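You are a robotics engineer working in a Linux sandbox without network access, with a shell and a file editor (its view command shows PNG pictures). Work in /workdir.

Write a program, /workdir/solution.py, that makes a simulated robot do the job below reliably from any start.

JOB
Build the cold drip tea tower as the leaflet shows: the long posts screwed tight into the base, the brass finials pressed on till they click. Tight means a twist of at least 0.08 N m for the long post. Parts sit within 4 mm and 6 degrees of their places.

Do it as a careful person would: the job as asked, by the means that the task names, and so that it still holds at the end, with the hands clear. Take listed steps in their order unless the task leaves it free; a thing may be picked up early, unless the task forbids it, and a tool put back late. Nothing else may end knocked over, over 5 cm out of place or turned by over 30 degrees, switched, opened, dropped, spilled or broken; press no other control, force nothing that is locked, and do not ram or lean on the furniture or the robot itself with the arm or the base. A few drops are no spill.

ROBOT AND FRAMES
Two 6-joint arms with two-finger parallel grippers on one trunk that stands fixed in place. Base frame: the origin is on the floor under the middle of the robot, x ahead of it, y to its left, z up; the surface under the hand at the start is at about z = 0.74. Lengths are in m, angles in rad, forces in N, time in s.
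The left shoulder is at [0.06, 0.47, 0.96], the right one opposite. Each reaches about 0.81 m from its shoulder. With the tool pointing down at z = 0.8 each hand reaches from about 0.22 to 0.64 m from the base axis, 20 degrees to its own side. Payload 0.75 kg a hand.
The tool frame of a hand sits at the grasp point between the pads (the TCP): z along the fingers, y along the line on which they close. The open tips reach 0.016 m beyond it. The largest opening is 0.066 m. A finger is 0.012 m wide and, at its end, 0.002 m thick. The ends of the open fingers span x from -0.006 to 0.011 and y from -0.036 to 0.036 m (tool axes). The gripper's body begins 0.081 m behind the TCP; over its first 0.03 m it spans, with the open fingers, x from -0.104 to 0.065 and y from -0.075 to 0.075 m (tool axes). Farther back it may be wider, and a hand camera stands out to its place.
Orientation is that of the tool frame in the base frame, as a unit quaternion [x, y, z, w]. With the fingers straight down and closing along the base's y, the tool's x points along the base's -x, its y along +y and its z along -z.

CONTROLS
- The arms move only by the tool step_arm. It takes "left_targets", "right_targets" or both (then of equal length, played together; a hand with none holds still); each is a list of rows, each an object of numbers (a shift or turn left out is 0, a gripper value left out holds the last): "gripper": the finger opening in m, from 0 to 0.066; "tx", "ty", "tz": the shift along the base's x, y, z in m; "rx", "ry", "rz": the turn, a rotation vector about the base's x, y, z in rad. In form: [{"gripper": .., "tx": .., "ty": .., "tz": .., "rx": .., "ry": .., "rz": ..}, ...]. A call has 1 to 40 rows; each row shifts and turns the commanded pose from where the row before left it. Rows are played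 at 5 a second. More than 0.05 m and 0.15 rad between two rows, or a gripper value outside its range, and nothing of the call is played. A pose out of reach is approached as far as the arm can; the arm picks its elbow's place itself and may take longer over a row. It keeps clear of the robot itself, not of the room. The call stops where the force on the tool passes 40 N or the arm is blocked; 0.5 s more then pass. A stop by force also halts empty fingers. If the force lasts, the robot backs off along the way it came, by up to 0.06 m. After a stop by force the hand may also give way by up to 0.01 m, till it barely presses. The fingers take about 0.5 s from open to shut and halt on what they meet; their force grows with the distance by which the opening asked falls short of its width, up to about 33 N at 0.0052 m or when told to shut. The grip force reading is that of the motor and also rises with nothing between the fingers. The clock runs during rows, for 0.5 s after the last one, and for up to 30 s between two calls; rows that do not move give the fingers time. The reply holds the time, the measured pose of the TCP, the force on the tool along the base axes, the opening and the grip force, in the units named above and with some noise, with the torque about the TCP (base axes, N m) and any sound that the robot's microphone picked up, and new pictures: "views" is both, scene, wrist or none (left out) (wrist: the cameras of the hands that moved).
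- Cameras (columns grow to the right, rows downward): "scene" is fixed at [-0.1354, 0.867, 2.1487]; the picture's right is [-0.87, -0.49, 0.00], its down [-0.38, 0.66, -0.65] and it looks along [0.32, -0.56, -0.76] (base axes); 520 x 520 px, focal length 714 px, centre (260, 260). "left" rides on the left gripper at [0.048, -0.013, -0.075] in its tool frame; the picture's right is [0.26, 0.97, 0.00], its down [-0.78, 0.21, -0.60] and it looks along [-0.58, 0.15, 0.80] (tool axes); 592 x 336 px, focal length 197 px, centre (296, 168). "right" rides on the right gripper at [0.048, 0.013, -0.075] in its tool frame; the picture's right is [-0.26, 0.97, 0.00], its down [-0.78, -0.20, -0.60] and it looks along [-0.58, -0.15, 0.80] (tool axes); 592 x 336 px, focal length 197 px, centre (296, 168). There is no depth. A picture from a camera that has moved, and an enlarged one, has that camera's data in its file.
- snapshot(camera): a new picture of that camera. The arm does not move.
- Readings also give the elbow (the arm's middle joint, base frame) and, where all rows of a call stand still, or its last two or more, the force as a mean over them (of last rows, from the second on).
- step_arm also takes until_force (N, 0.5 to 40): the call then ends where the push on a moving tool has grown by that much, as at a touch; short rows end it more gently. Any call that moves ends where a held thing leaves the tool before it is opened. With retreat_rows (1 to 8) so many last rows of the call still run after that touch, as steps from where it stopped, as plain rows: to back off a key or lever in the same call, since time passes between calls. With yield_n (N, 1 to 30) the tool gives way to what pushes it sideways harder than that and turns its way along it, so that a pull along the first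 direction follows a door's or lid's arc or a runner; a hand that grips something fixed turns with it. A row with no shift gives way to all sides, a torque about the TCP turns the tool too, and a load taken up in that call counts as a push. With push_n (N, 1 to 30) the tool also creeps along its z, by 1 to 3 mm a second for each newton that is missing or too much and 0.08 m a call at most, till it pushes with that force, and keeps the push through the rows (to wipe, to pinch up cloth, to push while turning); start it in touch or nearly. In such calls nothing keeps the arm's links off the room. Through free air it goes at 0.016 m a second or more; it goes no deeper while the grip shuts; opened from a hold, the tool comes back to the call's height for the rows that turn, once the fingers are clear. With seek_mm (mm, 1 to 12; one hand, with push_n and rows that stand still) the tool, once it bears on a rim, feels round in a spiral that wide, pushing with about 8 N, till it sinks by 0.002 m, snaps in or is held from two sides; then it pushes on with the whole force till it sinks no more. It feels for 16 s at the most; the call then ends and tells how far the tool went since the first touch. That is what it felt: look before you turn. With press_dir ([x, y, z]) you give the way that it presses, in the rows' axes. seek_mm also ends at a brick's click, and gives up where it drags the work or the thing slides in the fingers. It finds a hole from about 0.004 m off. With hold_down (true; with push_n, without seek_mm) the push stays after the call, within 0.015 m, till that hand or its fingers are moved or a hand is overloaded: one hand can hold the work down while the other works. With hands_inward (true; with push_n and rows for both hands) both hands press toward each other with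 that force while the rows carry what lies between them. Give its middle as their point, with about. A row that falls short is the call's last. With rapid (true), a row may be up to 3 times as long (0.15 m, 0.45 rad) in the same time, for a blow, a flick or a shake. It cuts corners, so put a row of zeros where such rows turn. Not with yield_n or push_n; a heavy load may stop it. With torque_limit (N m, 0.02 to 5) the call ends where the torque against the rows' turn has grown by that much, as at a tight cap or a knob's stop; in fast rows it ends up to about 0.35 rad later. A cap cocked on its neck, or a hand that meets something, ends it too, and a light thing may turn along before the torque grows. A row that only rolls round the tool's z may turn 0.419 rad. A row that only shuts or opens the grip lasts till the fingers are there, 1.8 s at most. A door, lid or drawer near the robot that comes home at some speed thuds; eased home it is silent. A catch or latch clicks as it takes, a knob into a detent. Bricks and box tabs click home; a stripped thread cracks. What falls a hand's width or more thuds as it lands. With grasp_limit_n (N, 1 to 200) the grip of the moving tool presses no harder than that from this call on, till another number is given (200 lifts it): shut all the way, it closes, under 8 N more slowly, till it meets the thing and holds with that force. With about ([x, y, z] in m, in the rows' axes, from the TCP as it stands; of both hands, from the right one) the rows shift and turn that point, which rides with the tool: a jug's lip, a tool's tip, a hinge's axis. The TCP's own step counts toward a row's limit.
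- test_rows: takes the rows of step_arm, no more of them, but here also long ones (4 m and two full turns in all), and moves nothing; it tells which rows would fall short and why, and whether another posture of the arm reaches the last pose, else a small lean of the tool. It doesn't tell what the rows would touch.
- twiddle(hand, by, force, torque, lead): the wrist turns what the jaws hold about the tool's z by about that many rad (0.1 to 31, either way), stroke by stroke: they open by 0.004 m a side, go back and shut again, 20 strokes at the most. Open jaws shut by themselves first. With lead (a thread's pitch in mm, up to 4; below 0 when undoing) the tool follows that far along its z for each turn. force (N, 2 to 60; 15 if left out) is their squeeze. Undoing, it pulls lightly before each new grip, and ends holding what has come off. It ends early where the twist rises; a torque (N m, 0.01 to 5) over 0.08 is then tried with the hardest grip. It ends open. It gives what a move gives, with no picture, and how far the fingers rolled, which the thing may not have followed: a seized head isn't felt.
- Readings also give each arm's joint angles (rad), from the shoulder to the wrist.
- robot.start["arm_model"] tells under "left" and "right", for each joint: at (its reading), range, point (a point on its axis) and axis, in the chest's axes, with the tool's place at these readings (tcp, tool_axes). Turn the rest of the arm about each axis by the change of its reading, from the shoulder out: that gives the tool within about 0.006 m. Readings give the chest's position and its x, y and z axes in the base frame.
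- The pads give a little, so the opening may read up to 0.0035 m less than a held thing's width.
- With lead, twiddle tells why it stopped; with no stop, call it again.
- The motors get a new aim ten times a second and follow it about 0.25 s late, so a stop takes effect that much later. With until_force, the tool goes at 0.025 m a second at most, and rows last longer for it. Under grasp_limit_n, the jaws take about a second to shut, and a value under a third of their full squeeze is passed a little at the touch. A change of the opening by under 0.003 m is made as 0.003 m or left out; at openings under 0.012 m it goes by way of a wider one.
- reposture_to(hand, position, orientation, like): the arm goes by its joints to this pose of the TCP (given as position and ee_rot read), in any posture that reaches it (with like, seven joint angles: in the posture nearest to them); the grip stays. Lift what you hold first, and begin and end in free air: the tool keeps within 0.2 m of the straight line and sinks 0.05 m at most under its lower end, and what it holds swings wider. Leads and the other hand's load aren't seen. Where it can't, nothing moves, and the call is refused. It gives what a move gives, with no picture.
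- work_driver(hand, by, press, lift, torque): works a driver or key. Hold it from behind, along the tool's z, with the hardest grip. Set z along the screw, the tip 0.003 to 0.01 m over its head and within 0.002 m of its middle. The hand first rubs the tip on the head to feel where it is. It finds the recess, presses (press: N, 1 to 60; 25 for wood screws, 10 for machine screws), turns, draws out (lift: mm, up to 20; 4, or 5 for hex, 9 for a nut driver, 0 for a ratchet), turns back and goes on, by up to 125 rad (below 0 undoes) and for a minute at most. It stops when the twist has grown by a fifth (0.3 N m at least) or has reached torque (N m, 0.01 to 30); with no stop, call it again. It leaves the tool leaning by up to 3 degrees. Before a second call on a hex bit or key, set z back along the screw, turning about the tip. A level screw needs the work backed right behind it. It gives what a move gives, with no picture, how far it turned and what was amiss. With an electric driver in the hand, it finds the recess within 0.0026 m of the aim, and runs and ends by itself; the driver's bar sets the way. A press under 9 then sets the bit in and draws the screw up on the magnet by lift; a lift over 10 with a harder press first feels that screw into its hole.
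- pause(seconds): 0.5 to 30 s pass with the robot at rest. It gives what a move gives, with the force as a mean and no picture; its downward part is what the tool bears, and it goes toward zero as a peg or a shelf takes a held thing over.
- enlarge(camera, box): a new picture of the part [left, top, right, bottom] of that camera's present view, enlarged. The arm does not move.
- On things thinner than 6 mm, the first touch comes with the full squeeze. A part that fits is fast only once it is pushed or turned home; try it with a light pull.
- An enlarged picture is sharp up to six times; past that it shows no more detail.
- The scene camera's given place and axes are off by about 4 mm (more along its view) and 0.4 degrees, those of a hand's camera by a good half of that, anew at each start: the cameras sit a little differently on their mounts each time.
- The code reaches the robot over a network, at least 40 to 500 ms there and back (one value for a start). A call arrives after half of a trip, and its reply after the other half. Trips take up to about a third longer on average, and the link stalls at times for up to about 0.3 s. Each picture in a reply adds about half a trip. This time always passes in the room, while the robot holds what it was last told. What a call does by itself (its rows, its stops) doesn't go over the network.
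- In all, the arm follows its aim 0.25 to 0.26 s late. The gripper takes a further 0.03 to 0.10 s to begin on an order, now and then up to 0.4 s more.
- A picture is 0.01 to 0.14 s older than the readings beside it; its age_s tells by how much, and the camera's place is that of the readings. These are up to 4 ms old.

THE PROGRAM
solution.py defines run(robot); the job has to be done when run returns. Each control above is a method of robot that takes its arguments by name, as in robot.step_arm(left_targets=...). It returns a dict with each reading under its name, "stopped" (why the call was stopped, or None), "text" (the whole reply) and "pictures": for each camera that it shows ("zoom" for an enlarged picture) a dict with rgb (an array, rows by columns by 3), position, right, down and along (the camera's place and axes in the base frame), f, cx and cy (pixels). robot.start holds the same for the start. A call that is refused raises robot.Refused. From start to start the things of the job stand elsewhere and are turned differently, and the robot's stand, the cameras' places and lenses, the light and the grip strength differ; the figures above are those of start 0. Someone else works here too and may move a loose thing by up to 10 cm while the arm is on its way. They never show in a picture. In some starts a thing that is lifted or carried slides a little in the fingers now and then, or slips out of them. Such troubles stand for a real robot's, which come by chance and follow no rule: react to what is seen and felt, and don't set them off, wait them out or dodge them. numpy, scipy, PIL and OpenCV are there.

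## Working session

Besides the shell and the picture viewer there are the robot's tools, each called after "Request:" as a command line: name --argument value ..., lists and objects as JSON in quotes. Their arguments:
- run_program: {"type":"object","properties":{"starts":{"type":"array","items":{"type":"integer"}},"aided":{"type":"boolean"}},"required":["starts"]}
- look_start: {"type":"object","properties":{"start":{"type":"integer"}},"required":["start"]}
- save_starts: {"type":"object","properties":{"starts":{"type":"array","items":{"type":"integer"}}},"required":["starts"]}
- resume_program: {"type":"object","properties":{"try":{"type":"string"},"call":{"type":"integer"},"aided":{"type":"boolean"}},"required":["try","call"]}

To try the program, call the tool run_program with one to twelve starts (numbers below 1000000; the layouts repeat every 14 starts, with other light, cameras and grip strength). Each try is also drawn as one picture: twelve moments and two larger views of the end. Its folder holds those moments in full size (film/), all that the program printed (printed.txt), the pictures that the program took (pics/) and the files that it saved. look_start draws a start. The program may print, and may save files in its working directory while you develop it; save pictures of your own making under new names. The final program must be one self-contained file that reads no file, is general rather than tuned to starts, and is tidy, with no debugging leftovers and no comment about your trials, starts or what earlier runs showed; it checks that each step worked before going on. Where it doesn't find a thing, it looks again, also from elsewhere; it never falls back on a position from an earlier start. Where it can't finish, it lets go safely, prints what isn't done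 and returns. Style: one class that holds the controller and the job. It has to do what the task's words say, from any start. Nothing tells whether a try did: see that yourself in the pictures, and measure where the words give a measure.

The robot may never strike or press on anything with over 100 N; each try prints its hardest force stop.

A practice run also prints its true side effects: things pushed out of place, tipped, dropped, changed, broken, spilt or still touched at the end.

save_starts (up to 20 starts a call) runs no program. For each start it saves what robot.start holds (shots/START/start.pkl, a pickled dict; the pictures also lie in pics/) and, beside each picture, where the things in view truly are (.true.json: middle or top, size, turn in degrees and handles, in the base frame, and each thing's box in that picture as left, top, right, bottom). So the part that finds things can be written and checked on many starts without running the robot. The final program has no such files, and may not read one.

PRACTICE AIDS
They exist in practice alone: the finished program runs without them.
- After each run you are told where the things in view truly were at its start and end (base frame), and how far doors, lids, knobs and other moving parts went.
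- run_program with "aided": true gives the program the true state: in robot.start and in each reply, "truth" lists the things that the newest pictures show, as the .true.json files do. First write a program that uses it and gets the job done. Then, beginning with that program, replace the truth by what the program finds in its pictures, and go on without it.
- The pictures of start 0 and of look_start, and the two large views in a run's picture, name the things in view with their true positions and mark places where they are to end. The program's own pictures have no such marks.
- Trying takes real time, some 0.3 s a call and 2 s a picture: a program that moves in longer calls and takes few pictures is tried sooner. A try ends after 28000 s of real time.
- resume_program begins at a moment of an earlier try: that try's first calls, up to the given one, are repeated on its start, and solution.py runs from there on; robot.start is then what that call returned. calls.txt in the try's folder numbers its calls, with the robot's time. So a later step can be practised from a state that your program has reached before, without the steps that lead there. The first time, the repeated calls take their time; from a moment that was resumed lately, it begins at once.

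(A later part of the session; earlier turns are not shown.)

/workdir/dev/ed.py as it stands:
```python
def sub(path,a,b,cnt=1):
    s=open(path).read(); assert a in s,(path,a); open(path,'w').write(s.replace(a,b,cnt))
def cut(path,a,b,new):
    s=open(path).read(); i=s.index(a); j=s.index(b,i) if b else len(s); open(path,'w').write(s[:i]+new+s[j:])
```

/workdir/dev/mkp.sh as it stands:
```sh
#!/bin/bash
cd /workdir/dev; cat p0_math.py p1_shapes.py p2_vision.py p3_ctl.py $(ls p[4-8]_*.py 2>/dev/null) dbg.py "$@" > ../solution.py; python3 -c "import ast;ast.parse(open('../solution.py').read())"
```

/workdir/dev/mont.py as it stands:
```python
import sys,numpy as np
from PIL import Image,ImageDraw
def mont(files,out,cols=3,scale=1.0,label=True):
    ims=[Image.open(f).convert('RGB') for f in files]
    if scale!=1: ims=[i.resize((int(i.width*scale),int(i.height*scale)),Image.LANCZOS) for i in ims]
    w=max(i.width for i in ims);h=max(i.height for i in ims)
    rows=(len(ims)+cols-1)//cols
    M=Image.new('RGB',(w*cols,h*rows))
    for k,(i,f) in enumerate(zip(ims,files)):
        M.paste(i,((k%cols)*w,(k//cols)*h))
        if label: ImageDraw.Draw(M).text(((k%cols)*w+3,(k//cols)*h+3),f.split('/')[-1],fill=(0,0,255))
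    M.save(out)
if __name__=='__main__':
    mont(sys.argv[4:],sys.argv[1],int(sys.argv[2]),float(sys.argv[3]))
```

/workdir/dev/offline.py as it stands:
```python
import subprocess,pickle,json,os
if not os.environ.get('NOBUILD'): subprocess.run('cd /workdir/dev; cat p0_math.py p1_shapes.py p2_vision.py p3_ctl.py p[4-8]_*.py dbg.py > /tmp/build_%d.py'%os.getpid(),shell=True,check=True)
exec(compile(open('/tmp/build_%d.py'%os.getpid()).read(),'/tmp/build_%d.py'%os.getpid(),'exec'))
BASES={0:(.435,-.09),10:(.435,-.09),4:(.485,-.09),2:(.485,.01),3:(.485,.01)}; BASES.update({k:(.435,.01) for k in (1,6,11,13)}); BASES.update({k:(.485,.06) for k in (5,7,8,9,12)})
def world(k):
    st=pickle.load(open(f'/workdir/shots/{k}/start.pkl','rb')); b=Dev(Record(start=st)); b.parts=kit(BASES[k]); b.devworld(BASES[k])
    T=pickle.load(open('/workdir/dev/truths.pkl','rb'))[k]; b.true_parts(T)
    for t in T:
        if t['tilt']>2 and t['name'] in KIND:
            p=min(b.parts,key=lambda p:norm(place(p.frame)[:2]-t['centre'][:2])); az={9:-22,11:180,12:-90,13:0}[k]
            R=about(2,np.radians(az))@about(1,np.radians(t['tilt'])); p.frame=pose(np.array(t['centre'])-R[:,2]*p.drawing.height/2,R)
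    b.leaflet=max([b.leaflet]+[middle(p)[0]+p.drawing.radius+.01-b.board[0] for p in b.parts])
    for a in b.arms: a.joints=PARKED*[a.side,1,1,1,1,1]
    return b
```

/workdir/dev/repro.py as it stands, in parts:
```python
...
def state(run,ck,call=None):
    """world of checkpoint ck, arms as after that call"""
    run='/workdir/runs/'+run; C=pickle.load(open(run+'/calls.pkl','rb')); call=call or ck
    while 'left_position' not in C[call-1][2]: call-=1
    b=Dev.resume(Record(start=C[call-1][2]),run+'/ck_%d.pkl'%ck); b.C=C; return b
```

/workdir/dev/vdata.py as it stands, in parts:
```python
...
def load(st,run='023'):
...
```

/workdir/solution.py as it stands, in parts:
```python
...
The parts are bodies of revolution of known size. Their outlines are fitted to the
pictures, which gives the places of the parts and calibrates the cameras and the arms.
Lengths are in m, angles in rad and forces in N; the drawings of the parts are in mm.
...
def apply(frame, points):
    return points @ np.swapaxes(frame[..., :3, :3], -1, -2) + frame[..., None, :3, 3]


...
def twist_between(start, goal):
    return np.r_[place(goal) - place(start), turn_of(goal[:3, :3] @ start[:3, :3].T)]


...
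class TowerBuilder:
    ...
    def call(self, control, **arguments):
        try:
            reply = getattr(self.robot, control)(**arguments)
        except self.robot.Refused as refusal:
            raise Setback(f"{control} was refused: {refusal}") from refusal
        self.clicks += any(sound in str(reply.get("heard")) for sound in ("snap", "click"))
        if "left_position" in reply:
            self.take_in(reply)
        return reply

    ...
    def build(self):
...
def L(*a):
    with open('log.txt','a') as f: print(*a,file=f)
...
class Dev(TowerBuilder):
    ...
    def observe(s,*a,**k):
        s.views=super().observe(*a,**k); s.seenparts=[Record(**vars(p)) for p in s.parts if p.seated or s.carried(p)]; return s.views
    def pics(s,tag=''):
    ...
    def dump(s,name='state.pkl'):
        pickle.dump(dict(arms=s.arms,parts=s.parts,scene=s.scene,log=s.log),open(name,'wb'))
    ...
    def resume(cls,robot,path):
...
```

```bash
cd /workdir; grep -B4 -A12 "SETBACK 662" runs/027_start30/log.txt | cut -c1-170; grep -A75 "plan globe" runs/027_start33/log.txt | cut -c1-170; ls runs/027_start30/d066* runs/027_start33/d1[01]*
```

```text
   truth  base [([0.481, 0.012, 0.761], -89.0, 0, [0.75, 0.772])] est mid [479.5   9.7 760.8] z0 749.8 lean [ 0.3 -0.5]
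CKPT 657 shelf True cpu 122 wall 2440 mem 418 t 1267.2
== plan glass : glass [ 514.7 -361.3  749.8] right cost 1.0 tilt 0.72>0.72 cpu 1.3 t1267 final
   662 t1280 glass 224 0.12 [12.3 -4.8 -0.1 -1.8 -1.9  0. ] F [-1.1  1.  -0.6] w65.9
!! SETBACK 662 t1280 glass the glass is not where it was
== plan glass : glass [ 574.1 -342.8  749.7] right cost 1.0 tilt 0.80>0.80 cpu 1.3 t1320 final
   684 t1331 glass 226 0.73 [ 2.2 -0.3  1.7 -0.5  1.  -0. ] F [-0.3  0.   0.1] w65.9
   686 t1333 glass 225 0.67 [-0.2  0.4  0.1  1.1  0.8 -0.4] F [-2.1 -0.8  0.5] w65.9
   688 t1336 glass 225 0.67 [-0.5  0.5 -0.5  7.7  4.8  4.1] F [-3.2  0.5  1.3] w65.9
   696 t1358 glass 222 0.62 [  2.6   1.2 -27.4   7.4  -6.4   0. ] F [ 0.3 -0.4 -1.3] w52.3
   699 t1360 glass 223 0.61 [  0.7  -0.2 -13.5  10.8   3.2  -0. ] F [0.5 1.7 0. ] w52.3
   702 t1362 glass 260 0.65 [ 0.7  1.  -3.  -1.5 -3.3  0. ] F [-0.2 -1.3 -0.8] w52.3
   703 t1364 glass 260 0.65 [24.4] F [0.  0.9 0. ] w52.3
   704 t1367 glass 260 0.65 [-1.5] F [0.5 0.7 1.6] w52.3
   708 t1370 glass 384 0.85 [ 0.5 -1.  -0.3  3.8  4.2 -0. ] F [ 2.7  4.4 -1.1] w65.9
   truth  glass [([0.48, 0.012, 0.909], 42.0, 0, [0.873, 0.945])] est mid [480.   10.3 909.3] z0 873.3 lean [-4.2  3.8]
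   truth  base [([0.481, 0.012, 0.761], -89.0, 0, [0.75, 0.772])] est mid [480.6  10.  760.8] z0 749.8 lean [ 0.3 -0.5]
== plan globe : globe [ 380.6 -167.7  749.8] left cost 2.0 tilt 0.72>0.72 cpu 0.4 t1881 final
   988 t1890 globe 90 1.00 [-0.2  0.9 -0.1  0.   0.1 -0. ] F [ 0.3 -0.8  0. ] w35.4
   990 t1892 globe 90 1.00 [-0.1  0.1  0.  -0.  -0.6  0. ] F [-0.6  0.  -0.7] w35.4
   992 t1896 globe 90 1.00 [ 0.2  0.1  0.6 -8.  -3.3 -3.3] F [-2.6  6.1 -0.2] w65.8
   1002 t1921 globe 130 0.55 [ -8.2   6.3 -47.2   3.4  32.6  -0. ] F [ 1.1 -0.7  0.1] w47.6
   1005 t1924 globe 137 0.61 [  3.6  -3.5 -15.3 -17.7 -12.6   0. ] F [ 3.1 -3.7 -0.6] w47.6
   1008 t1927 globe 134 0.60 [  1.5  -3.4  -8.6 -10.6 -12.6   0. ] F [ 3.3 -3.5 -0.3] w47.6
   1011 t1930 globe 133 0.59 [-2.   1.4 -3.4  5.9  0.6 -0. ] F [ 3.  -3.7  0. ] w47.6
   1014 t1932 globe 136 0.62 [ -1.4   0.4 -12.7   2.3   4.1  -0. ] F [ 0.3 -0.3 -3.2] w47.6
   1017 t1935 globe 133 0.60 [-1.   1.1 -5.4  3.5  2.7 -0. ] F [ 3.2 -3.  -1. ] w47.6
   1020 t1938 globe 133 0.60 [ 1.2 -0.8 -4.8 -3.6 -1.2  0. ] F [ 1.9 -1.4 -0.8] w47.6
   1021 t1941 globe 133 0.60 [8.2] F [ 3.9 -3.3  1.7] w47.6
   1022 t1942 globe 133 0.60 [7.9] F [ 2.5 -1.2  6.1] w47.6
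   1023 t1944 globe 133 0.60 [7.6] F [1.  0.2 6.9] w47.6
   1024 t1946 globe 133 0.60 [7.5] F [ 0.5 -0.6  3.8] w47.6
   1025 t1947 globe 133 0.60 [7.4] F [ 1.5 -1.4 11.3] w47.6
   1028 t1949 globe 120 0.60 [  6.1  -1.4   2.7 -36.9 -71.    0. ] F [-1.7  2.5 -3.7] w47.6
   1031 t1952 globe 137 0.60 [  0.3  -0.6 -10.6  -1.8  -9.2   0. ] F [ 4.3 -3.7 -0.4] w47.6
   1034 t1955 globe 134 0.63 [  1.5  -4.   -8.3 -12.3  -3.3   0. ] F [ 3.6 -3.1 -0.7] w47.6
   1037 t1958 globe 133 0.56 [-0.1  0.5 -4.1  2.3  3.6 -0. ] F [ 3.8 -2.8 -0.9] w47.6
   1038 t1961 globe 133 0.56 [8.4] F [ 4.2 -2.3  1.6] w47.6
   1039 t1962 globe 133 0.56 [8.3] F [ 1.8 -1.6  5.7] w47.6
   1042 t1964 globe 130 0.82 [  8.6  -7.7  -7.3 -25.  -34.3   0. ] F [-2.3  3.5 -3.3] w47.6
   1045 t1967 globe 130 0.92 [ 1.5  1.8 -4.5  4.2 -5.3  0. ] F [ 4.2 -3.  -0.8] w47.6
   1048 t1970 globe 132 0.95 [-1.  -1.  -4.8 -3.7  2.1  0. ] F [ 2.8 -2.3 -1.3] w47.6
   1051 t1972 globe 127 0.56 [ 1.4  1.7  0.7 -2.6 -9.2  0. ] F [ 2.9 -2.7 -1.3] w47.6
   1054 t1975 globe 134 0.55 [ 2.7 -4.3 -9.1 -8.3 -4.8  0. ] F [-0.6 -1.1 -3.4] w47.6
   1057 t1978 globe 133 0.88 [-2.4  2.6 -6.9 17.4  8.1 -0. ] F [ 3.9 -4.6 -0.1] w47.6
   1060 t1980 globe 130 0.59 [ 1.3  2.7  0.1  3.8 -5.8  0. ] F [ 3.2 -3.8 -0.1] w47.6
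   1063 t1983 globe 134 0.65 [ -2.9  -4.7 -10.7  -3.    3.1   0. ] F [-0.3 -0.6 -3.2] w47.6
   1066 t1986 globe 137 0.92 [ -0.    0.1 -11.   14.2   1.9  -0. ] F [ 2.9 -3.8 -1. ] w47.6
   1069 t1989 globe 130 0.89 [ 0.  -0.1 -3.4  9.8  2.6 -0. ] F [ 3.6 -3.4 -0.8] w47.6
   1070 t1992 globe 130 0.89 [2.5] F [ 4.3 -2.9 -1.8] w47.6
   1071 t1993 globe 130 0.89 [0.4] F [ 3.4 -3.8  0.1] w47.6
   1075 t1997 globe 152 0.98 [-0.4 -0.6 -0.   3.1 -0.4  0. ] F [ 2.5 -1.8  0.7] w65.5
   truth  globe [([0.485, 0.066, 1.025], -77.0, 0, [0.962, 1.088])] est mid [ 486.5   66.9 1025. ] z0 962.0 lean [0.4 3.1]
   truth  base [([0.485, 0.065, 0.761], -89.0, 0, [0.75, 0.772])] est mid [487.   65.6 761.2] z0 750.2 lean [ 0.3 -0.5]
CKPT 1077 globe True cpu 181 wall 3487 mem 602 t 1996.8
== plan lid : lid [351.6 -65.6 749.8] left cost 2.8 tilt 0.64>0.64 cpu 0.4 t1997 final
   1082 t2008 lid 84 0.75 [-0.7  0.6  0.1 -1.6  1.   0.1] F [-1.2 -0.5  0. ] w35.4
   1084 t2010 lid 83 0.84 [ 0.3 -0.   0.4 -0.4 -0.7  0.4] F [ 0.3 -0.4 -0.6] w35.4
   1086 t2014 lid 83 0.84 [ 0.6 -0.3 -0.3  6.7 -4.2  3.6] F [-1.4  3.1  1. ] w34.6
   1094 t2032 lid 113 0.81 [  1.2  -0.2 -28.5   2.7   3.4  -0. ] F [-1.3  1.3 -2.1] w18.2
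   1097 t2035 lid 110 0.83 [  0.   -1.  -17.3  -2.1   7.    0. ] F [ 4.1 -3.3  2.7] w18.2
   1100 t2037 lid 117 0.35 [ -1.2   1.6  -8.2  -9.3 -10.1   0. ] F [ 4.4 -4.6  1.7] w18.2
   1102 t2037 lid 113 0.81 [  0.6   0.4 -11.4   9.3   5.3  -0. ] F [ 4.4 -4.6  1.7] w18.2
   1105 t2041 lid 120 0.38 [ -1.8   2.3  -1.  -19.1   4.7   0. ] F [ 3.4 -4.4  2.4] w18.2
   1107 t2041 lid 111 0.39 [ -0.9   1.   -0.8 -81.   -9.5   0. ] F [ 3.4 -4.4  2.4] w18.2
!! SETBACK 1107 t2041 lid the lid can't be aimed at its place
   1113 t2049 lid 102 0.80 [  0.4  -0.1 -30.7  90.   18.7  -0. ] F [ 2.8 -4.3  2.5] w18.2
   1116 t2052 lid 110 0.83 [ -0.2  -0.2 -17.3  -3.6   2.3   0. ] F [-3.5  4.2 -2.1] w18.2
   1119 t2055 lid 119 0.45 [ -1.1   1.6  -8.2 -11.  -11.7   0. ] F [ 4.  -4.   1.4] w18.2
   1122 t2057 lid 116 0.83 [ 2.3 -0.6 -7.8 11.8  9.8 -0. ] F [ 4.6 -2.4  2. ] w18.2
   1125 t2060 lid 117 0.44 [ -4.   -0.   -0.6  -4.2 -11.4   0. ] F [-3.4  2.8 -3.3] w18.2
   1128 t2062 lid 109 0.82 [  1.5  -1.  -16.4   5.3   8.7  -0. ] F [ 1.1 -0.2 -1.9] w18.2
   1131 t2065 lid 117 0.42 [-1.4  1.1 -7.9  3.4 15.6 -0. ] F [ 3.9 -4.1  2.4] w18.2
   1134 t2068 lid 116 0.80 [ 3.4 -1.1 -6.9  4.  12.  -0. ] F [ 2.7 -2.8  1.8] w18.2
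   1137 t2070 lid 109 0.41 [ -3.1   2.    4.  -49.1  -8.1   0. ] F [-3.4  2.7 -1.7] w18.2
   1139 t2070 lid 112 0.78 [-1.   0.8 -1.  -0.1 -0.4  0. ] F [-3.4  2.7 -1.7] w18.2
   1140 t2074 lid 112 0.78 [2.6] F [ 2.5 -3.6  1.7] w18.2
   1141 t2076 lid 112 0.78 [1.] F [ 2.3 -3.1  2.6] w18.2
   retrace [('globe', 155, np.float64(0.14))] [0. 0. 0.]
   1145 t2079 lid 128 0.62 [ 1.4 -2.2  4.9  0.4 -0.6  0. ] F [-0.1 -1.  -0.4] w35.4
!! SETBACK 1145 t2079 lid the lid does not sit in its place
== plan lid : lid [ 485.5   67.4 1075.1] left cost 2.9 tilt 0.80>0.80 cpu 0.2 t2084 final
   1152 t2093 lid 74 0.85 [ 1.2 -0.9  4.7  0.3  0.  -0.1] F [ 0.1 -0.3  0. ] w35.4
   1154 t2095 lid 64 0.80 [-0.1  0.5 -0.3 -0.   0.6 -0. ] F [-1.2 -0.2 -0.9] w35.4
   1157 t2101 lid 64 0.80 [ 0.  -0.4 -0.8 -0.1  2.1 -5.5] F [ 4.2 -3.   0.9] w35.4
  [1160 step_arm] None ['left hand out of reach, approached as far as the arm can: row 10 (row 10: joint 6 at its end (1 is at the shoulder); short by 0.01 m and 0.052 ra
   1164 t2112 lid 54 0.91 [  1.5   0.3 -35.1  12.8  -0.1   0. ] F [ 2.  -2.1  1.4] w18.2
   1167 t2115 lid 40 0.82 [  2.    1.2 -18.1  -2.5   6.3   0. ] F [ 2.1 -1.8  1.4] w18.2
   1170 t2117 lid 41 0.83 [  2.8   2.2 -20.2  15.8  20.1  -0. ] F [ 3.4 -3.8  2.2] w18.2
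   1173 t2120 lid 40 0.85 [ -2.3  -5.5 -14.2  -5.2   5.2   0. ] F [-2.9  1.9 -2.7] w18.2
   1176 t2122 lid 41 0.78 [  2.9  -0.  -10.8   7.5 -13.5   0. ] F [ 3.1 -2.7  1.4] w18.2
   1179 t2125 lid 40 0.85 [ 1.8  1.7 -7.6  3.3 10.6 -0. ] F [ 1.  -1.4  0.2] w18.2
   1182 t2127 lid 40 0.85 [ 0.7  1.6 -3.9  2.1  9.5 -0. ] F [ 2.1 -2.6  0.8] w18.2
runs/027_start30/d0662_021_rightset.png
runs/027_start33/d1020_056_leftaimglobe.png
runs/027_start33/d1020_057_rightaimglobe.png
runs/027_start33/d1037_058_leftaimglobe.png
runs/027_start33/d1037_059_rightaimglobe.png
runs/027_start33/d1069_060_leftaimglobe.png
runs/027_start33/d1069_061_rightaimglobe.png
runs/027_start33/d1075_062_leftconfglobe.png
runs/027_start33/d1075_063_rightconfglobe.png
runs/027_start33/d1107_064_rightset.png
runs/027_start33/d1107_065_leftset.png
runs/027_start33/d1107_066_rightset.png
runs/027_start33/d1139_067_leftaimlid.png
runs/027_start33/d1139_068_rightaimlid.png
runs/027_start33/d1145_069_leftconflid.png
runs/027_start33/d1145_070_rightconflid.png
runs/027_start33/d1145_071_rightset.png
runs/027_start33/d1145_072_leftset.png
runs/027_start33/d1145_073_rightset.png
runs/027_start33/d1197_074_leftaimlid.png
runs/027_start33/d1197_075_rightaimlid.png
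```

```bash
cd /workdir; python3 dev/mont.py /tmp/m.png 2 1.4 runs/027_start33/d1020_05* runs/027_start33/d1069_06* runs/027_start33/d1107_06[56]*
```

```text
(no output)
```

View /tmp/m.png

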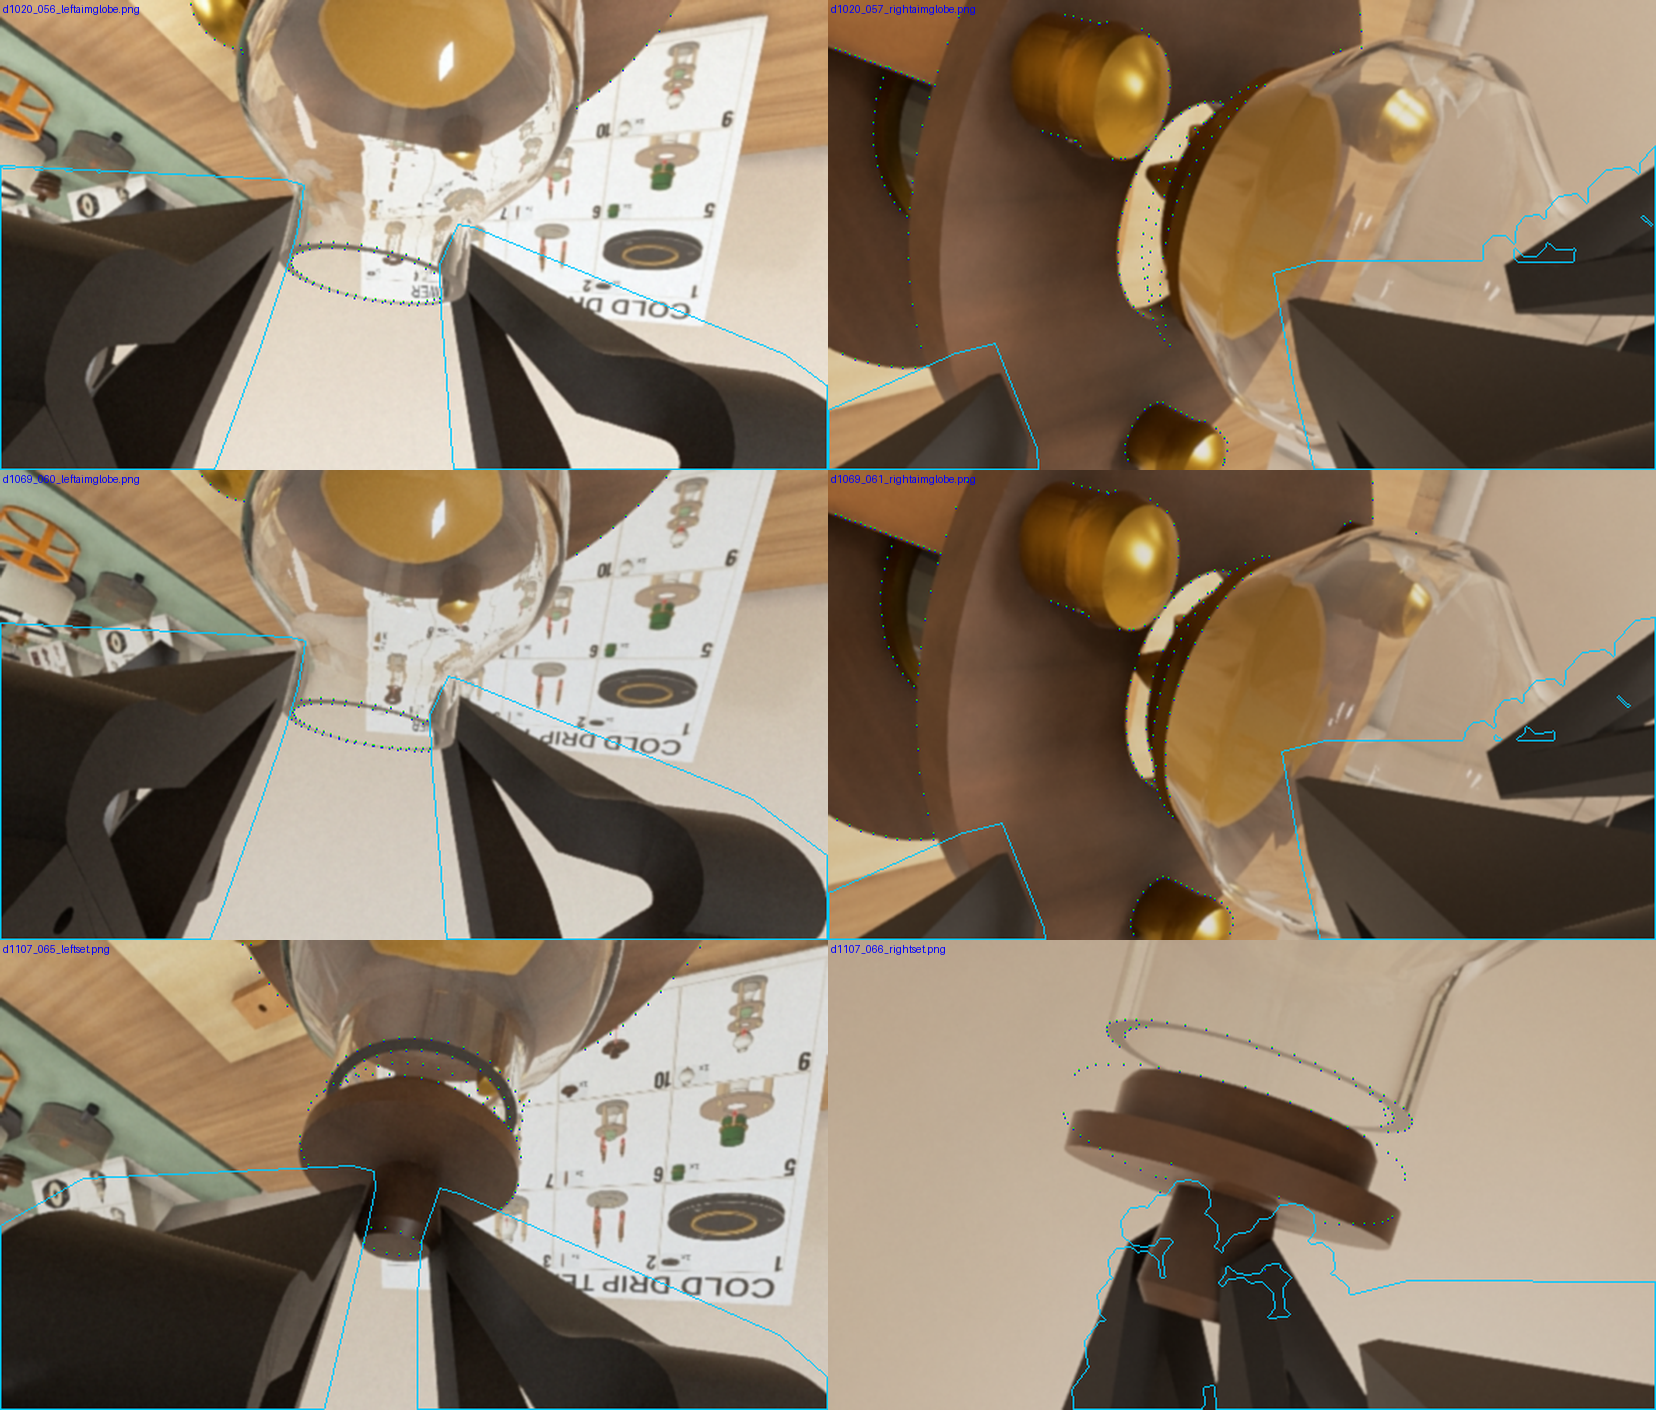

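```bash
cd /workdir; ls runs/027_start33/pics | head -8; ls runs/027_start33/pics | tail -6; ls runs/027_start33/pics | wc -l; du -sh runs/027_start33 runs; df -h /workdir | tail -1; f=$(ls runs/027_start33/pics/*zoom*.json | tail -1); cat $f; tail -5 runs/027_start33/calls.txt | cut -c1-200; cat dev/vdata.py
```

```text
000_left.json
000_left.png
000_right.json
000_right.png
000_scene.json
000_scene.png
009_zoom.json
009_zoom.png
989_zoom.json
989_zoom.png
993_zoom.json
993_zoom.png
995_zoom.json
995_zoom.png
918
151M	runs/027_start33
1.9G	runs
/dev/vda        252G  9.5G   72G  12% /
{"position": [0.4712, 0.3235, 0.8375], "right": [0.8997, 0.4165, -0.1308], "down": [0.2683, -0.291, 0.9184], "along": [0.3444, -0.8613, -0.3735], "f": 601.3, "cx": 295.5, "cy": 339.3, "age_s": 0.045}1204 2149.3 s snapshot
1205 2156.5 s step_arm
1206 2158.6 s reposture_to
1207 2165.6 s step_arm
1208 2166.7 s reposture_to
exec(open('/workdir/dev/offline.py').read())
import sys,glob
def load(st,run='023'):
    V=pickle.load(open(f'/workdir/runs/{run}_start{st}/V.pkl','rb')); b=Dev(Record(start=V['start'])); views=[]
    W=V['views'][0]['pic']; big=cv2.resize(W['rgb'],None,fx=2,fy=2,interpolation=cv2.INTER_LINEAR)
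    def mk(v,pic):
        for a,q,w in zip(b.arms,v['joints'],v['widths']): a.joints=q; a.width=w; a.frame=true_frame(a,q)
        cam=b.scene if v['name']=='scene' else b.camera_of(b.left if v['name']=='left' else b.right)
        view=make_view(pic,cam); b.mask_robot(view); view.tag=v['tag']; return view
    for v in V['views'][1:9]:
        p=v['pic']; s=2*W['f']/p['f']; M=np.array([[s,0,2*W['cx']-s*p['cx']+.5*s-.5],[0,s,2*W['cy']-s*p['cy']+.5*s-.5]])
        cv2.warpAffine(cv2.GaussianBlur(p['rgb'],(0,0),.5),M,big.shape[1::-1],dst=big,borderMode=cv2.BORDER_TRANSPARENT)
    scene=mk(V['views'][0],dict(W,rgb=big,f=2*W['f'],cx=2*W['cx'],cy=2*W['cy']))
    b.T=[t for t in V['truth'] if t['name'] in KIND]
    return b,scene,[mk(v,v['pic']) for v in V['views'][9:]]
def err(b,kind,frame):
    m=place(frame)+frame[:3,2]*DRAWINGS[kind].height/2; T=[np.array(t['centre']) for t in b.T if KIND[t['name']]==kind]
    return min((m-t for t in T),key=norm)*1e3 if T else m*1e3
def report(b,kind,found): print('  %-10s'%kind,' | '.join('%.2f c%.2f m%.2f n%d e%.0f'%(f[0],f[2],f[3],f[4],norm(err(b,kind,f[1]))) for f in found))
```

```bash
cd /workdir/dev; cat > replay.py <<'E'
"""replay.py RUN : replays a run with its own solution.py, dumping the inputs of every observe() into /workdir/looks/RUN/"""
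import sys,os,pickle,json,glob,copy,numpy as np,cv2
run=sys.argv[1]; R='/workdir/runs/'+run; out='/workdir/looks/'+run; os.makedirs(out,exist_ok=True); os.chdir(out)
exec(compile(open(R+'/solution.py').read(),R+'/solution.py','exec'))
def pics(n):
    P={}
    for f in glob.glob(R+'/pics/%03d_*.json'%n):
        d=json.load(open(f)); d['rgb']=cv2.imread(f[:-4]+'png')[...,::-1].copy(); P[f.split('_')[-1][:-5]]=d
    return P
C=pickle.load(open(R+'/calls.pkl','rb'))
class Fake:
    class Refused(Exception): pass
    def __init__(s): s.n=63; s.start=None
    def __getattr__(s,name):
        def f(**kw):
            c,k,r,j=C[s.n]; s.n+=1
            assert c==name,(s.n,c,name)
            return dict(r,pictures=pics(s.n))
        return f
fake=Fake(); ck=min(int(f.split('_')[-1][:-4]) for f in glob.glob(R+'/ck_*.pkl')); fake.n=ck; k=ck
while 'left_position' not in C[k-1][2]: k-=1
fake.start=C[k-1][2]
class Rec(Dev):
    def pic(s,*a,**k): pass
    def ckpt(s,tag=''): pass
    def dumpstate(s,what,**args):
        d={k:v for k,v in s.__dict__.items() if k not in('robot','raw','log','views','last','seenparts','now')}
        for v in d['optics'].values(): v.rgb=None; v.slopes={}; v.hidden=None
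        pickle.dump((what,d,args,{k:v for k,v in s.now.items() if k!='pictures'}),open('s%04d.pkl'%fake.n,'wb'))
    def observe_held(s,arm,centre,half,watcher,search=False):
        s.dumpstate('held',arm=arm,centre=centre,half=half,watcher=watcher,search=search); return super().observe_held(arm,centre,half,watcher,search)
    def confirm(s,step,hands):
        s.dumpstate('confirm',step=step,hands=hands); return super().confirm(step,hands)
    def observe(s,cameras,*a,**k):
        before=[c.frame for c in cameras]; b0=s.base.frame; r=super().observe(cameras,*a,**k); centre=a[0]
        L('  look',fake.n,[p.kind for p in a[3]],*[(c.name[0],(apply(c.frame@np.linalg.inv(f),centre[None])[0]-centre)*1e3) for c,f in zip(cameras,before)],'tower',twist_between(b0,s.base.frame)[[0,1,5]]*1e3); return r
open('log.txt','w'); b=Rec.resume(fake,R+'/ck_%d.pkl'%ck)
try: b.build()
except BaseException as e: L('END',fake.n,repr(e)); print('END',fake.n,repr(e))
E
(timeout 560 python3 replay.py 027_start41 >/tmp/o1.txt 2>&1 &); time timeout 560 python3 replay.py 027_start33; cat /tmp/o1.txt; grep -c look ../looks/*/log.txt
```

```text
END 64 KeyError('zoom')
END 64 KeyError('zoom')
../looks/027_start33/log.txt:0
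../looks/027_start41/log.txt:0
real	0m0.714s
user	0m0.507s
sys	0m0.072s
```

```bash
cd /workdir; sed -n 60,72p runs/027_start33/calls.txt; ls runs/027_start33/pics | grep -E '^0[5-8]' | grep png | tr '\n' ' '; python3 -c "
import pickle; C=pickle.load(open('runs/027_start33/calls.pkl','rb')); print([(i+1,C[i][0]) for i in range(60,70)], len(C))"
```

```text
60 149.9 s reposture_to
61 150.3 s snapshot
62 153.4 s step_arm
63 154.5 s reposture_to
64 184.9 s enlarge
65 210.1 s step_arm
66 211.2 s reposture_to
67 212.5 s step_arm
68 212.8 s enlarge
69 214.8 s step_arm
70 215.1 s enlarge
71 217.2 s step_arm
72 219.1 s step_arm
051_right.png 055_right.png 059_right.png 063_right.png 066_right.png 070_right.png 074_right.png 078_right.png 081_zoom.png 087_zoom.png 089_zoom.png [(61, 'snapshot'), (62, 'step_arm'), (63, 'reposture_to'), (64, 'enlarge'), (65, 'step_arm'), (66, 'reposture_to'), (67, 'step_arm'), (68, 'enlarge'), (69, 'step_arm'), (70, 'enlarge')] 1208
```

```bash
cd /workdir/dev; python3 - <<'E'
from ed import *
cut('replay.py','def pics(n):','class Fake','''C=pickle.load(open(R+'/calls.pkl','rb'))
F=sorted([f for f in glob.glob(R+'/pics/*.json') if 'true' not in f and '/000_' not in f],key=lambda f:int(f.split('/')[-1].split('_')[0]))
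N=[i+1 for i,c in enumerate(C) if c[0] in('snapshot','enlarge')]; assert len(F)==len(N),(len(F),len(N)); F=dict(zip(N,F))
pickle.dump(F,open('files.pkl','wb'))
def pics(n):
    if n not in F: return {}
    f=F[n]; d=json.load(open(f)); d['rgb']=cv2.imread(f[:-4]+'png')[...,::-1].copy(); return {f.split('_')[-1][:-5]:d}
''')
E
(timeout 560 python3 replay.py 027_start41 >/tmp/o1.txt 2>&1 &); time timeout 560 python3 replay.py 027_start33; cat /tmp/o1.txt; grep -c look ../looks/*/log.txt
```

```text
Setback: the right arm finds no free way.
Setback: the lid can't be aimed at its place.
Setback: the lid does not sit in its place.
The tower is built.
The tower is built.
../looks/027_start33/log.txt:179
../looks/027_start41/log.txt:131
real	1m58.752s
user	1m54.957s
sys	0m2.735s
```

```bash
cd /workdir/dev; (for k in 28 30; do timeout 280 python3 replay.py 027_start$k; done >/tmp/o1.txt 2>&1 &); (for k in 35 37; do timeout 400 python3 replay.py 027_start$k; done >/tmp/o2.txt 2>&1 &);  grep look ../looks/027_start33/log.txt | awk 'NR<8 || NR>75' | sed "s/  look //; s/'//g" | cut -c1-110
```

```text
82 [long post] (r, array([-0.2, -0.2, -1.7])) (l, array([ 0.4, -0.6,  0.6])) tower [-0.2  0.4  3.5]
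85 [long post] (r, array([-0.9,  0.2, -1.8])) (l, array([ 0.6, -1. ,  0.3])) tower [ 0.   0.1 -1. ]
88 [long post] (r, array([-1. ,  0.3, -2.3])) (l, array([ 0.4, -0.9,  0.4])) tower [ 0.1 -0.   0.2]
91 [long post] (r, array([-1. ,  0.3, -2. ])) (l, array([ 0.6, -0.8,  0.2])) tower [ 0.  -0.  -0.3]
96 [long post] (r, array([-0.9,  0.5, -1.6])) (l, array([ 0.4, -0.6,  0.6])) tower [-0.2 -0.3  2. ]
105 [long post] (l, array([-0. ,  0.2, -0.6])) (r, array([-0.7,  1.1, -1.8])) tower [-0.4 -0.4 -2.8]
110 [long post] (l, array([-0. ,  0.1, -0.9])) (r, array([-1. ,  0.2, -1.6])) tower [-0.1 -0.8 -0.4]
617 [flask] (l, array([ 0.8, -0.1, -0.3])) (r, array([-1.3, -0. , -1.3])) tower [-0.2  0.1  0.4]
620 [flask] (l, array([ 0.5, -0. , -0.4])) (r, array([-1.3,  0.1, -1.2])) tower [-0.1  0.   0.2]
625 [flask] (l, array([ 0.5, -0. , -0. ])) (r, array([-1.3,  0.2, -1.2])) tower [0.  0.1 0.2]
645 [shelf] (l, array([-0.1,  0.3, -0.3])) (r, array([-0.4, -1.2, -2.5])) tower [-0.1  0.2 -2.3]
648 [shelf] (l, array([-0.3,  0.5, -0.7])) (r, array([-0.9, -1.3, -2.5])) tower [ 0.  -0.1  1.1]
651 [shelf] (l, array([-0.1,  0.6, -0.4])) (r, array([-0.8, -1.1, -2.7])) tower [-0.  -0.1 -1.4]
657 [shelf] (l, array([ 0. ,  0.7, -0.1])) (r, array([-0.9, -1.5, -2.6])) tower [-0.2  0.   1.6]
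681 [glass] (r, array([-0.4, -0.2, -0.9])) (l, array([ 0.3, -0.6,  1.3])) tower [0.2 0.3 2.1]
684 [glass] (r, array([-0.5,  0.1, -1.4])) (l, array([ 0.4, -0.2,  1.6])) tower [0.3 0.2 0.5]
687 [glass] (r, array([-0.4,  0.1, -1.2])) (l, array([ 0.6, -0.1,  1.6])) tower [0.2 0.  0.6]
693 [glass] (r, array([-0.1,  0.1, -0.8])) (l, array([ 0.6, -0.4,  1.3])) tower [-0.1  0.  -2.4]
715 [short post] (r, array([-0.5, -0.2, -1.9])) (l, array([1. , 0.3, 0.6])) tower [-0.   0.1  2.2]
718 [short post] (r, array([-0.6, -0.1, -1.4])) (l, array([1. , 0.2, 0.7])) tower [-0.  -0.  -2.1]
721 [short post] (r, array([-0.4, -0.3, -1.6])) (l, array([1.1, 0.4, 0.6])) tower [-0.1  0.2  1.4]
724 [short post] (r, array([-0.5,  0. , -1.9])) (l, array([1. , 0.4, 0.7])) tower [-0.  -0.1 -0.7]
727 [short post] (r, array([-0.4, -0.1, -1.8])) (l, array([0.9, 0.4, 0.8])) tower [ 0.   0.  -0.8]
730 [short post] (r, array([-0.4, -0.1, -1.6])) (l, array([0.9, 0.4, 0.8])) tower [ 0.  -0.   0.6]
736 [short post] (r, array([-0.5, -0.3, -1.4])) (l, array([0.6, 0.4, 0.7])) tower [-0.2  0.   2.7]
758 [short post] (r, array([-2.2, -0.3, -0.5])) (l, array([-1.7,  3.3,  2.9])) tower [ -5.    1.2 -19.3]
761 [short post] (r, array([-2.6,  0.8, -1.2])) (l, array([-1.7,  0.4,  1.2])) tower [ 2.7 -0.8 16.1]
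764 [short post] (r, array([-1.3,  0.3, -0.9])) (l, array([-0.4,  0.1,  1.1])) tower [ 1.2 -0.3  2. ]
767 [short post] (r, array([-0.8,  0.3, -0.7])) (l, array([0.2, 0.1, 1.2])) tower [ 0.7 -0.2 -1.2]
770 [short post] (r, array([-0.5,  0.1, -1.1])) (l, array([0.5, 0.1, 1.2])) tower [ 0.3  0.  -1.1]
773 [short post] (r, array([-0.3,  0.1, -1.7])) (l, array([0.7, 0. , 1.4])) tower [0.1 0.  1.8]
780 [short post] (r, array([-0.1,  0.4, -0.5])) (l, array([ 0.6, -0. ,  1.4])) tower [ 0.1 -0.1  0.1]
801 [short post] (r, array([-0. , -0.3, -0.9])) (l, array([0.3, 0.2, 1.1])) tower [-0.1  0.1 -3.4]
804 [short post] (r, array([-0.1, -0.2, -0.9])) (l, array([0.5, 0.3, 1. ])) tower [-0.   0.1 -1.2]
807 [short post] (r, array([-0.2, -0. , -0.9])) (l, array([0.7, 0.3, 0.9])) tower [-0.  -0.1 -0.9]
810 [short post] (r, array([-0.3,  0.1, -1.1])) (l, array([0.7, 0.4, 0.6])) tower [ 0.1 -0.1  0.6]
816 [short post] (r, array([-0.2,  0.1, -0.9])) (l, array([0.8, 0.2, 0.3])) tower [ 0.   0.1 -0.5]
839 [shelf] (l, array([ 0.3,  0.6, -0.1])) (r, array([0.1, 0.1, 0.6])) tower [-0.3 -0.3  2.9]
842 [shelf] (l, array([0.1, 0.4, 0.2])) (r, array([-0. , -0.3,  0.7])) tower [ 0.  -0.1  0.6]
845 [shelf] (l, array([0.1, 0.2, 0.2])) (r, array([-0.1, -0.4,  0.6])) tower [ 0.1 -0.1 -1.2]
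848 [shelf] (l, array([0.1, 0.3, 0.4])) (r, array([ 0.1, -0.7,  0.4])) tower [-0.  -0.1  1.5]
855 [shelf] (l, array([0.2, 0.1, 0.2])) (r, array([ 0.1, -0.1,  0.8])) tower [ 0.1 -0.  -2. ]
876 [finial] (l, array([ 0.2,  0.2, -0.2])) (r, array([-0.4, -1.2, -2.8])) tower [-0.2  0.2 -2.4]
879 [finial] (l, array([ 0.3,  0.4, -0.4])) (r, array([-0.7, -0.7, -3.2])) tower [-0.2 -0.1  1.6]
882 [finial] (l, array([ 0.4,  0.2, -0.2])) (r, array([-0.7, -0.8, -3.3])) tower [-0.1  0.  -1.7]
885 [finial] (l, array([0.1, 0.4, 0.1])) (r, array([-0.7, -1.1, -2.9])) tower [ 0.   0.  -0.1]
895 [finial] (l, array([-0.1,  0.9,  0.8])) (r, array([-0.4, -1.6, -2.7])) tower [ 0.5  0.1 -0.1]
914 [finial] (l, array([0. , 0.5, 0.1])) (r, array([ 0.6, -1.6, -1.8])) tower [-0.2  0.2  5.7]
917 [finial] (l, array([0.1, 0.7, 0.1])) (r, array([ 0.3, -1.4, -1.9])) tower [-0.1  0.   2.5]
920 [finial] (l, array([-0.1,  0.5,  0.4])) (r, array([ 0.3, -1.7, -1.9])) tower [-0.   0.2 -0.4]
923 [finial] (l, array([0.1, 0.6, 0.4])) (r, array([ 0.3, -0.8, -2.3])) tower [-0.1 -0.2 -2. ]
926 [finial] (l, array([-0.2,  0.5,  0.3])) (r, array([ 0.3, -1. , -2.2])) tower [ 0.  -0.1  0.1]
936 [finial] (l, array([-0. ,  0.7,  0.1])) (r, array([ 0.1, -1.1, -2.1])) tower [  0.4   0.  -12. ]
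959 [finial] (l, array([ 0.2, -0.1,  0.1])) (r, array([-0.4,  0.6, -2.7])) tower [ 0.  -0.2 -1.8]
962 [finial] (l, array([ 0.1, -0.2,  0.5])) (r, array([-0.4, -0.3, -2.1])) tower [0.  0.2 1.5]
965 [finial] (l, array([ 0.2, -0. ,  0.2])) (r, array([-0.4,  0.6, -2.4])) tower [-0.1 -0.2  1.1]
968 [finial] (l, array([ 0.1, -0.1,  0.2])) (r, array([-0.6,  0.5, -2.5])) tower [ 0.  -0.1 -0.9]
971 [finial] (l, array([ 0.1, -0.3,  0.6])) (r, array([-0.4,  0.8, -2.7])) tower [ 0.  -0.1  1.8]
981 [finial] (l, array([0.3, 0.2, 0.9])) (r, array([-0.5,  0.1, -2.4])) tower [ 0.2 -0.6  9.9]
1002 [globe] (l, array([ 0.9, -1.5, -2.1])) (r, array([-0.5,  0.1, -1.7])) tower [-0.4  0.7  1.4]
1005 [globe] (l, array([ 0.9, -0.2, -0.9])) (r, array([-0.6, -0.3, -1.6])) tower [-0.1  0.1 -1.9]
1008 [globe] (l, array([ 0.7, -0.1,  0. ])) (r, array([-0.7, -0.4, -1.7])) tower [-0.  -0.1 -0.2]
1011 [globe] (l, array([ 0.6, -0.2, -0.2])) (r, array([-0.9, -0.5, -1.8])) tower [0.1 0.1 0.9]
1014 [globe] (l, array([ 0.8, -0.3, -0.5])) (r, array([-0.9, -0.2, -1.8])) tower [-0.1  0.1  0.8]
1017 [globe] (l, array([ 0.9, -0. , -0.6])) (r, array([-1. , -0.5, -1.8])) tower [-0.2 -0.1  0.3]
1020 [globe] (l, array([ 0.5, -0.2, -0.6])) (r, array([-0.9, -0.4, -1.9])) tower [0. 0. 1.]
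1028 [globe] (l, array([ 0.8, -0.3, -0.4])) (r, array([-0.4, -0. , -2.7])) tower [-0.4  0.1  1.4]
1031 [globe] (l, array([ 2. , -0.3, -2.6])) (r, array([-1.6, -0.1, -2.3])) tower [-0.6  0.1 -2.3]
1034 [globe] (l, array([ 0.5, -0.2, -0.9])) (r, array([-1.4, -0.1, -2.3])) tower [ 0.2 -0.1  0.9]
1037 [globe] (l, array([ 0.3, -0.3, -0.6])) (r, array([-1.3, -0.3, -2.1])) tower [ 0.3  0.1 -1.6]
1042 [globe] (l, array([ 0.5,  0.1, -0.2])) (r, array([-1.1, -0.3, -2.3])) tower [ 0.2 -0.3 -0.8]
1045 [globe] (l, array([-0.2,  0.1,  0.3])) (r, array([-0.7, -0.6, -2.4])) tower [ 0.3 -0.2  1. ]
1048 [globe] (l, array([ 0.3, -0.1,  0.2])) (r, array([-0.6, -0.6, -2.4])) tower [ 0.1 -0.1 -0.1]
1051 [globe] (l, array([ 0.6, -0.3, -0.1])) (r, array([-0.3, -0.3, -2.3])) tower [ 0.2  0.3 -1.7]
1054 [globe] (l, array([-1.2,  1.8, -2. ])) (r, array([ 0.5, -1.2, -2.2])) tower [ 0.9 -0.8 -0.4]
1057 [globe] (l, array([ 0.5, -0.8,  0. ])) (r, array([ 0.1, -0.9, -2.2])) tower [-0.3  0.4  0.3]
1060 [globe] (l, array([ 1.4, -1.1, -0.8])) (r, array([ 0.2, -0.3, -2. ])) tower [-0.2  0.8  0.1]
1063 [globe] (l, array([ 1.3,  1.1, -3. ])) (r, array([-0.2, -0.8, -2.1])) tower [-0.4 -0.6  0.1]
1066 [globe] (l, array([0.1, 0.1, 0.7])) (r, array([-0.2, -0.9, -2.1])) tower [ 0.1 -0.2  1.9]
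1069 [globe] (l, array([ 0.4, -0.2,  0. ])) (r, array([-0.3, -0.9, -2.1])) tower [-0.1 -0.  -0.5]
1075 [globe] (l, array([ 0.3, -0.2,  0.6])) (r, array([-0.4, -1.2, -1.9])) tower [ 0.1 -0.2 -1.4]
1094 [lid] (l, array([-0.1,  0.7,  0.5])) (r, array([-0.2, -2.1, -2.7])) tower [ 0.   0.4 -0.3]
1097 [lid] (l, array([0. , 0.8, 0.3])) (r, array([ 0.1, -1.7, -2.7])) tower [-0.1  0.2 -0.1]
1100 [lid] (l, array([ 1.1, -0.2, -2.3])) (r, array([-0.7, -0.9, -2.7])) tower [-0.6  0.5  0.1]
1102 [lid] (l, array([-0.4,  1. ,  0.6])) (r, array([-0.3, -1.2, -2.6])) tower [ 0.4 -0.2 -0. ]
1105 [lid] (l, array([ 1.6, -0.3, -3.2])) (r, array([-1.5, -0.7, -2.6])) tower [-0.7  0.5  0.1]
1107 [lid] (l, array([ 0.8,  0.2, -2.3])) (r, array([-1.6, -0.6, -2.6])) tower [-0.1  0.1 -0. ]
1113 [lid] (l, array([-0.7,  1. ,  0.7])) (r, array([-0.9, -1.3, -2.5])) tower [ 0.6 -0.2 -0.1]
1116 [lid] (l, array([-0.2,  1. ,  0.7])) (r, array([-0.5, -1.4, -2.6])) tower [ 0.3 -0.1 -0.1]
1119 [lid] (l, array([ 1.2, -0.2, -2.6])) (r, array([-1.2, -0.7, -2.5])) tower [-0.5  0.4  0.1]
1122 [lid] (l, array([-0.5,  1.1,  0.7])) (r, array([-0.7, -1.1, -2.5])) tower [ 0.5 -0.3 -0. ]
1125 [lid] (l, array([ 0.8,  0.4, -1.8])) (r, array([-0.7, -2.2, -2.2])) tower [-0.4  0.6  0. ]
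1128 [lid] (l, array([-0.5,  1.3,  1. ])) (r, array([-0.7, -1. , -2.6])) tower [ 0.5 -0.5 -0.1]
1131 [lid] (l, array([ 1.1,  0.3, -1.9])) (r, array([-1.1, -0.8, -2.3])) tower [-0.5  0.1 -0. ]
1134 [lid] (l, array([-0.4,  0.9,  0.6])) (r, array([-0.6, -1.1, -2.5])) tower [ 0.4 -0.2 -0. ]
1137 [lid] (l, array([ 2.1, -0.2, -3.7])) (r, array([-1.4, -1. , -2.5])) tower [-1.1  0.5  0. ]
1139 [lid] (l, array([-0.6,  1.2,  1.1])) (r, array([-0.9, -1. , -2.7])) tower [ 0.7 -0.6  0. ]
1145 [lid] (l, array([-1.2,  0.9, -4.3])) (r, array([-1.4,  2.5, -8.5])) tower [ 1.2 -2.   0.1]
1164 [lid] (l, array([ 0.3, -0.5,  0.3])) (r, array([-0. , -0.3, -3.3])) tower [-0.2  0.5 -0. ]
1167 [lid] (l, array([ 0.2, -0.3,  0.1])) (r, array([ 0., -0.,  0.])) tower [-0.1  0.2 -0. ]
1170 [lid] (l, array([ 0.2, -0.4,  0.1])) (r, array([-0.,  0.,  0.])) tower [-0.1  0.2 -0. ]
1173 [lid] (l, array([0.1, 0.2, 0.4])) (r, array([ 0., -0.,  0.])) tower [-0.1 -0.1  0. ]
1176 [lid] (l, array([-0., -0., -0.])) (r, array([ 0.,  0., -0.])) tower [0. 0. 0.]
1179 [lid] (l, array([0., 0., 0.])) (r, array([0.8, 0.5, 0.8])) tower [-0.2 -0.1  0. ]
1182 [lid] (l, array([-0., -0., -0.])) (r, array([0.7, 0.4, 0.7])) tower [-0.2 -0.1  0. ]
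1185 [lid] (l, array([-1. , -1.8,  0.3])) (r, array([-0.7, -0.3, -0.1])) tower [ 0.9  1.3 -0.1]
1188 [lid] (l, array([ 0.3, -0. ,  0.6])) (r, array([-0., -0., -0.])) tower [-0.2  0.   0. ]
1191 [lid] (l, array([-0., -0., -0.])) (r, array([-0.4, -0.9, -3. ])) tower [ 0.1  0.2 -0. ]
1194 [lid] (l, array([0., 0., 0.])) (r, array([-0.3, -0.8, -2.9])) tower [ 0.1  0.2 -0. ]
1197 [lid] (l, array([ 0.9,  0.8, -0.1])) (r, array([-0.7, -1. , -3.1])) tower [-0.5 -0.3  0. ]
1202 [lid] (l, array([-0.8,  0.3, -0.6])) (r, array([3.8, 1.9, 2.3])) tower [-0.5 -0.6  0.1]
```

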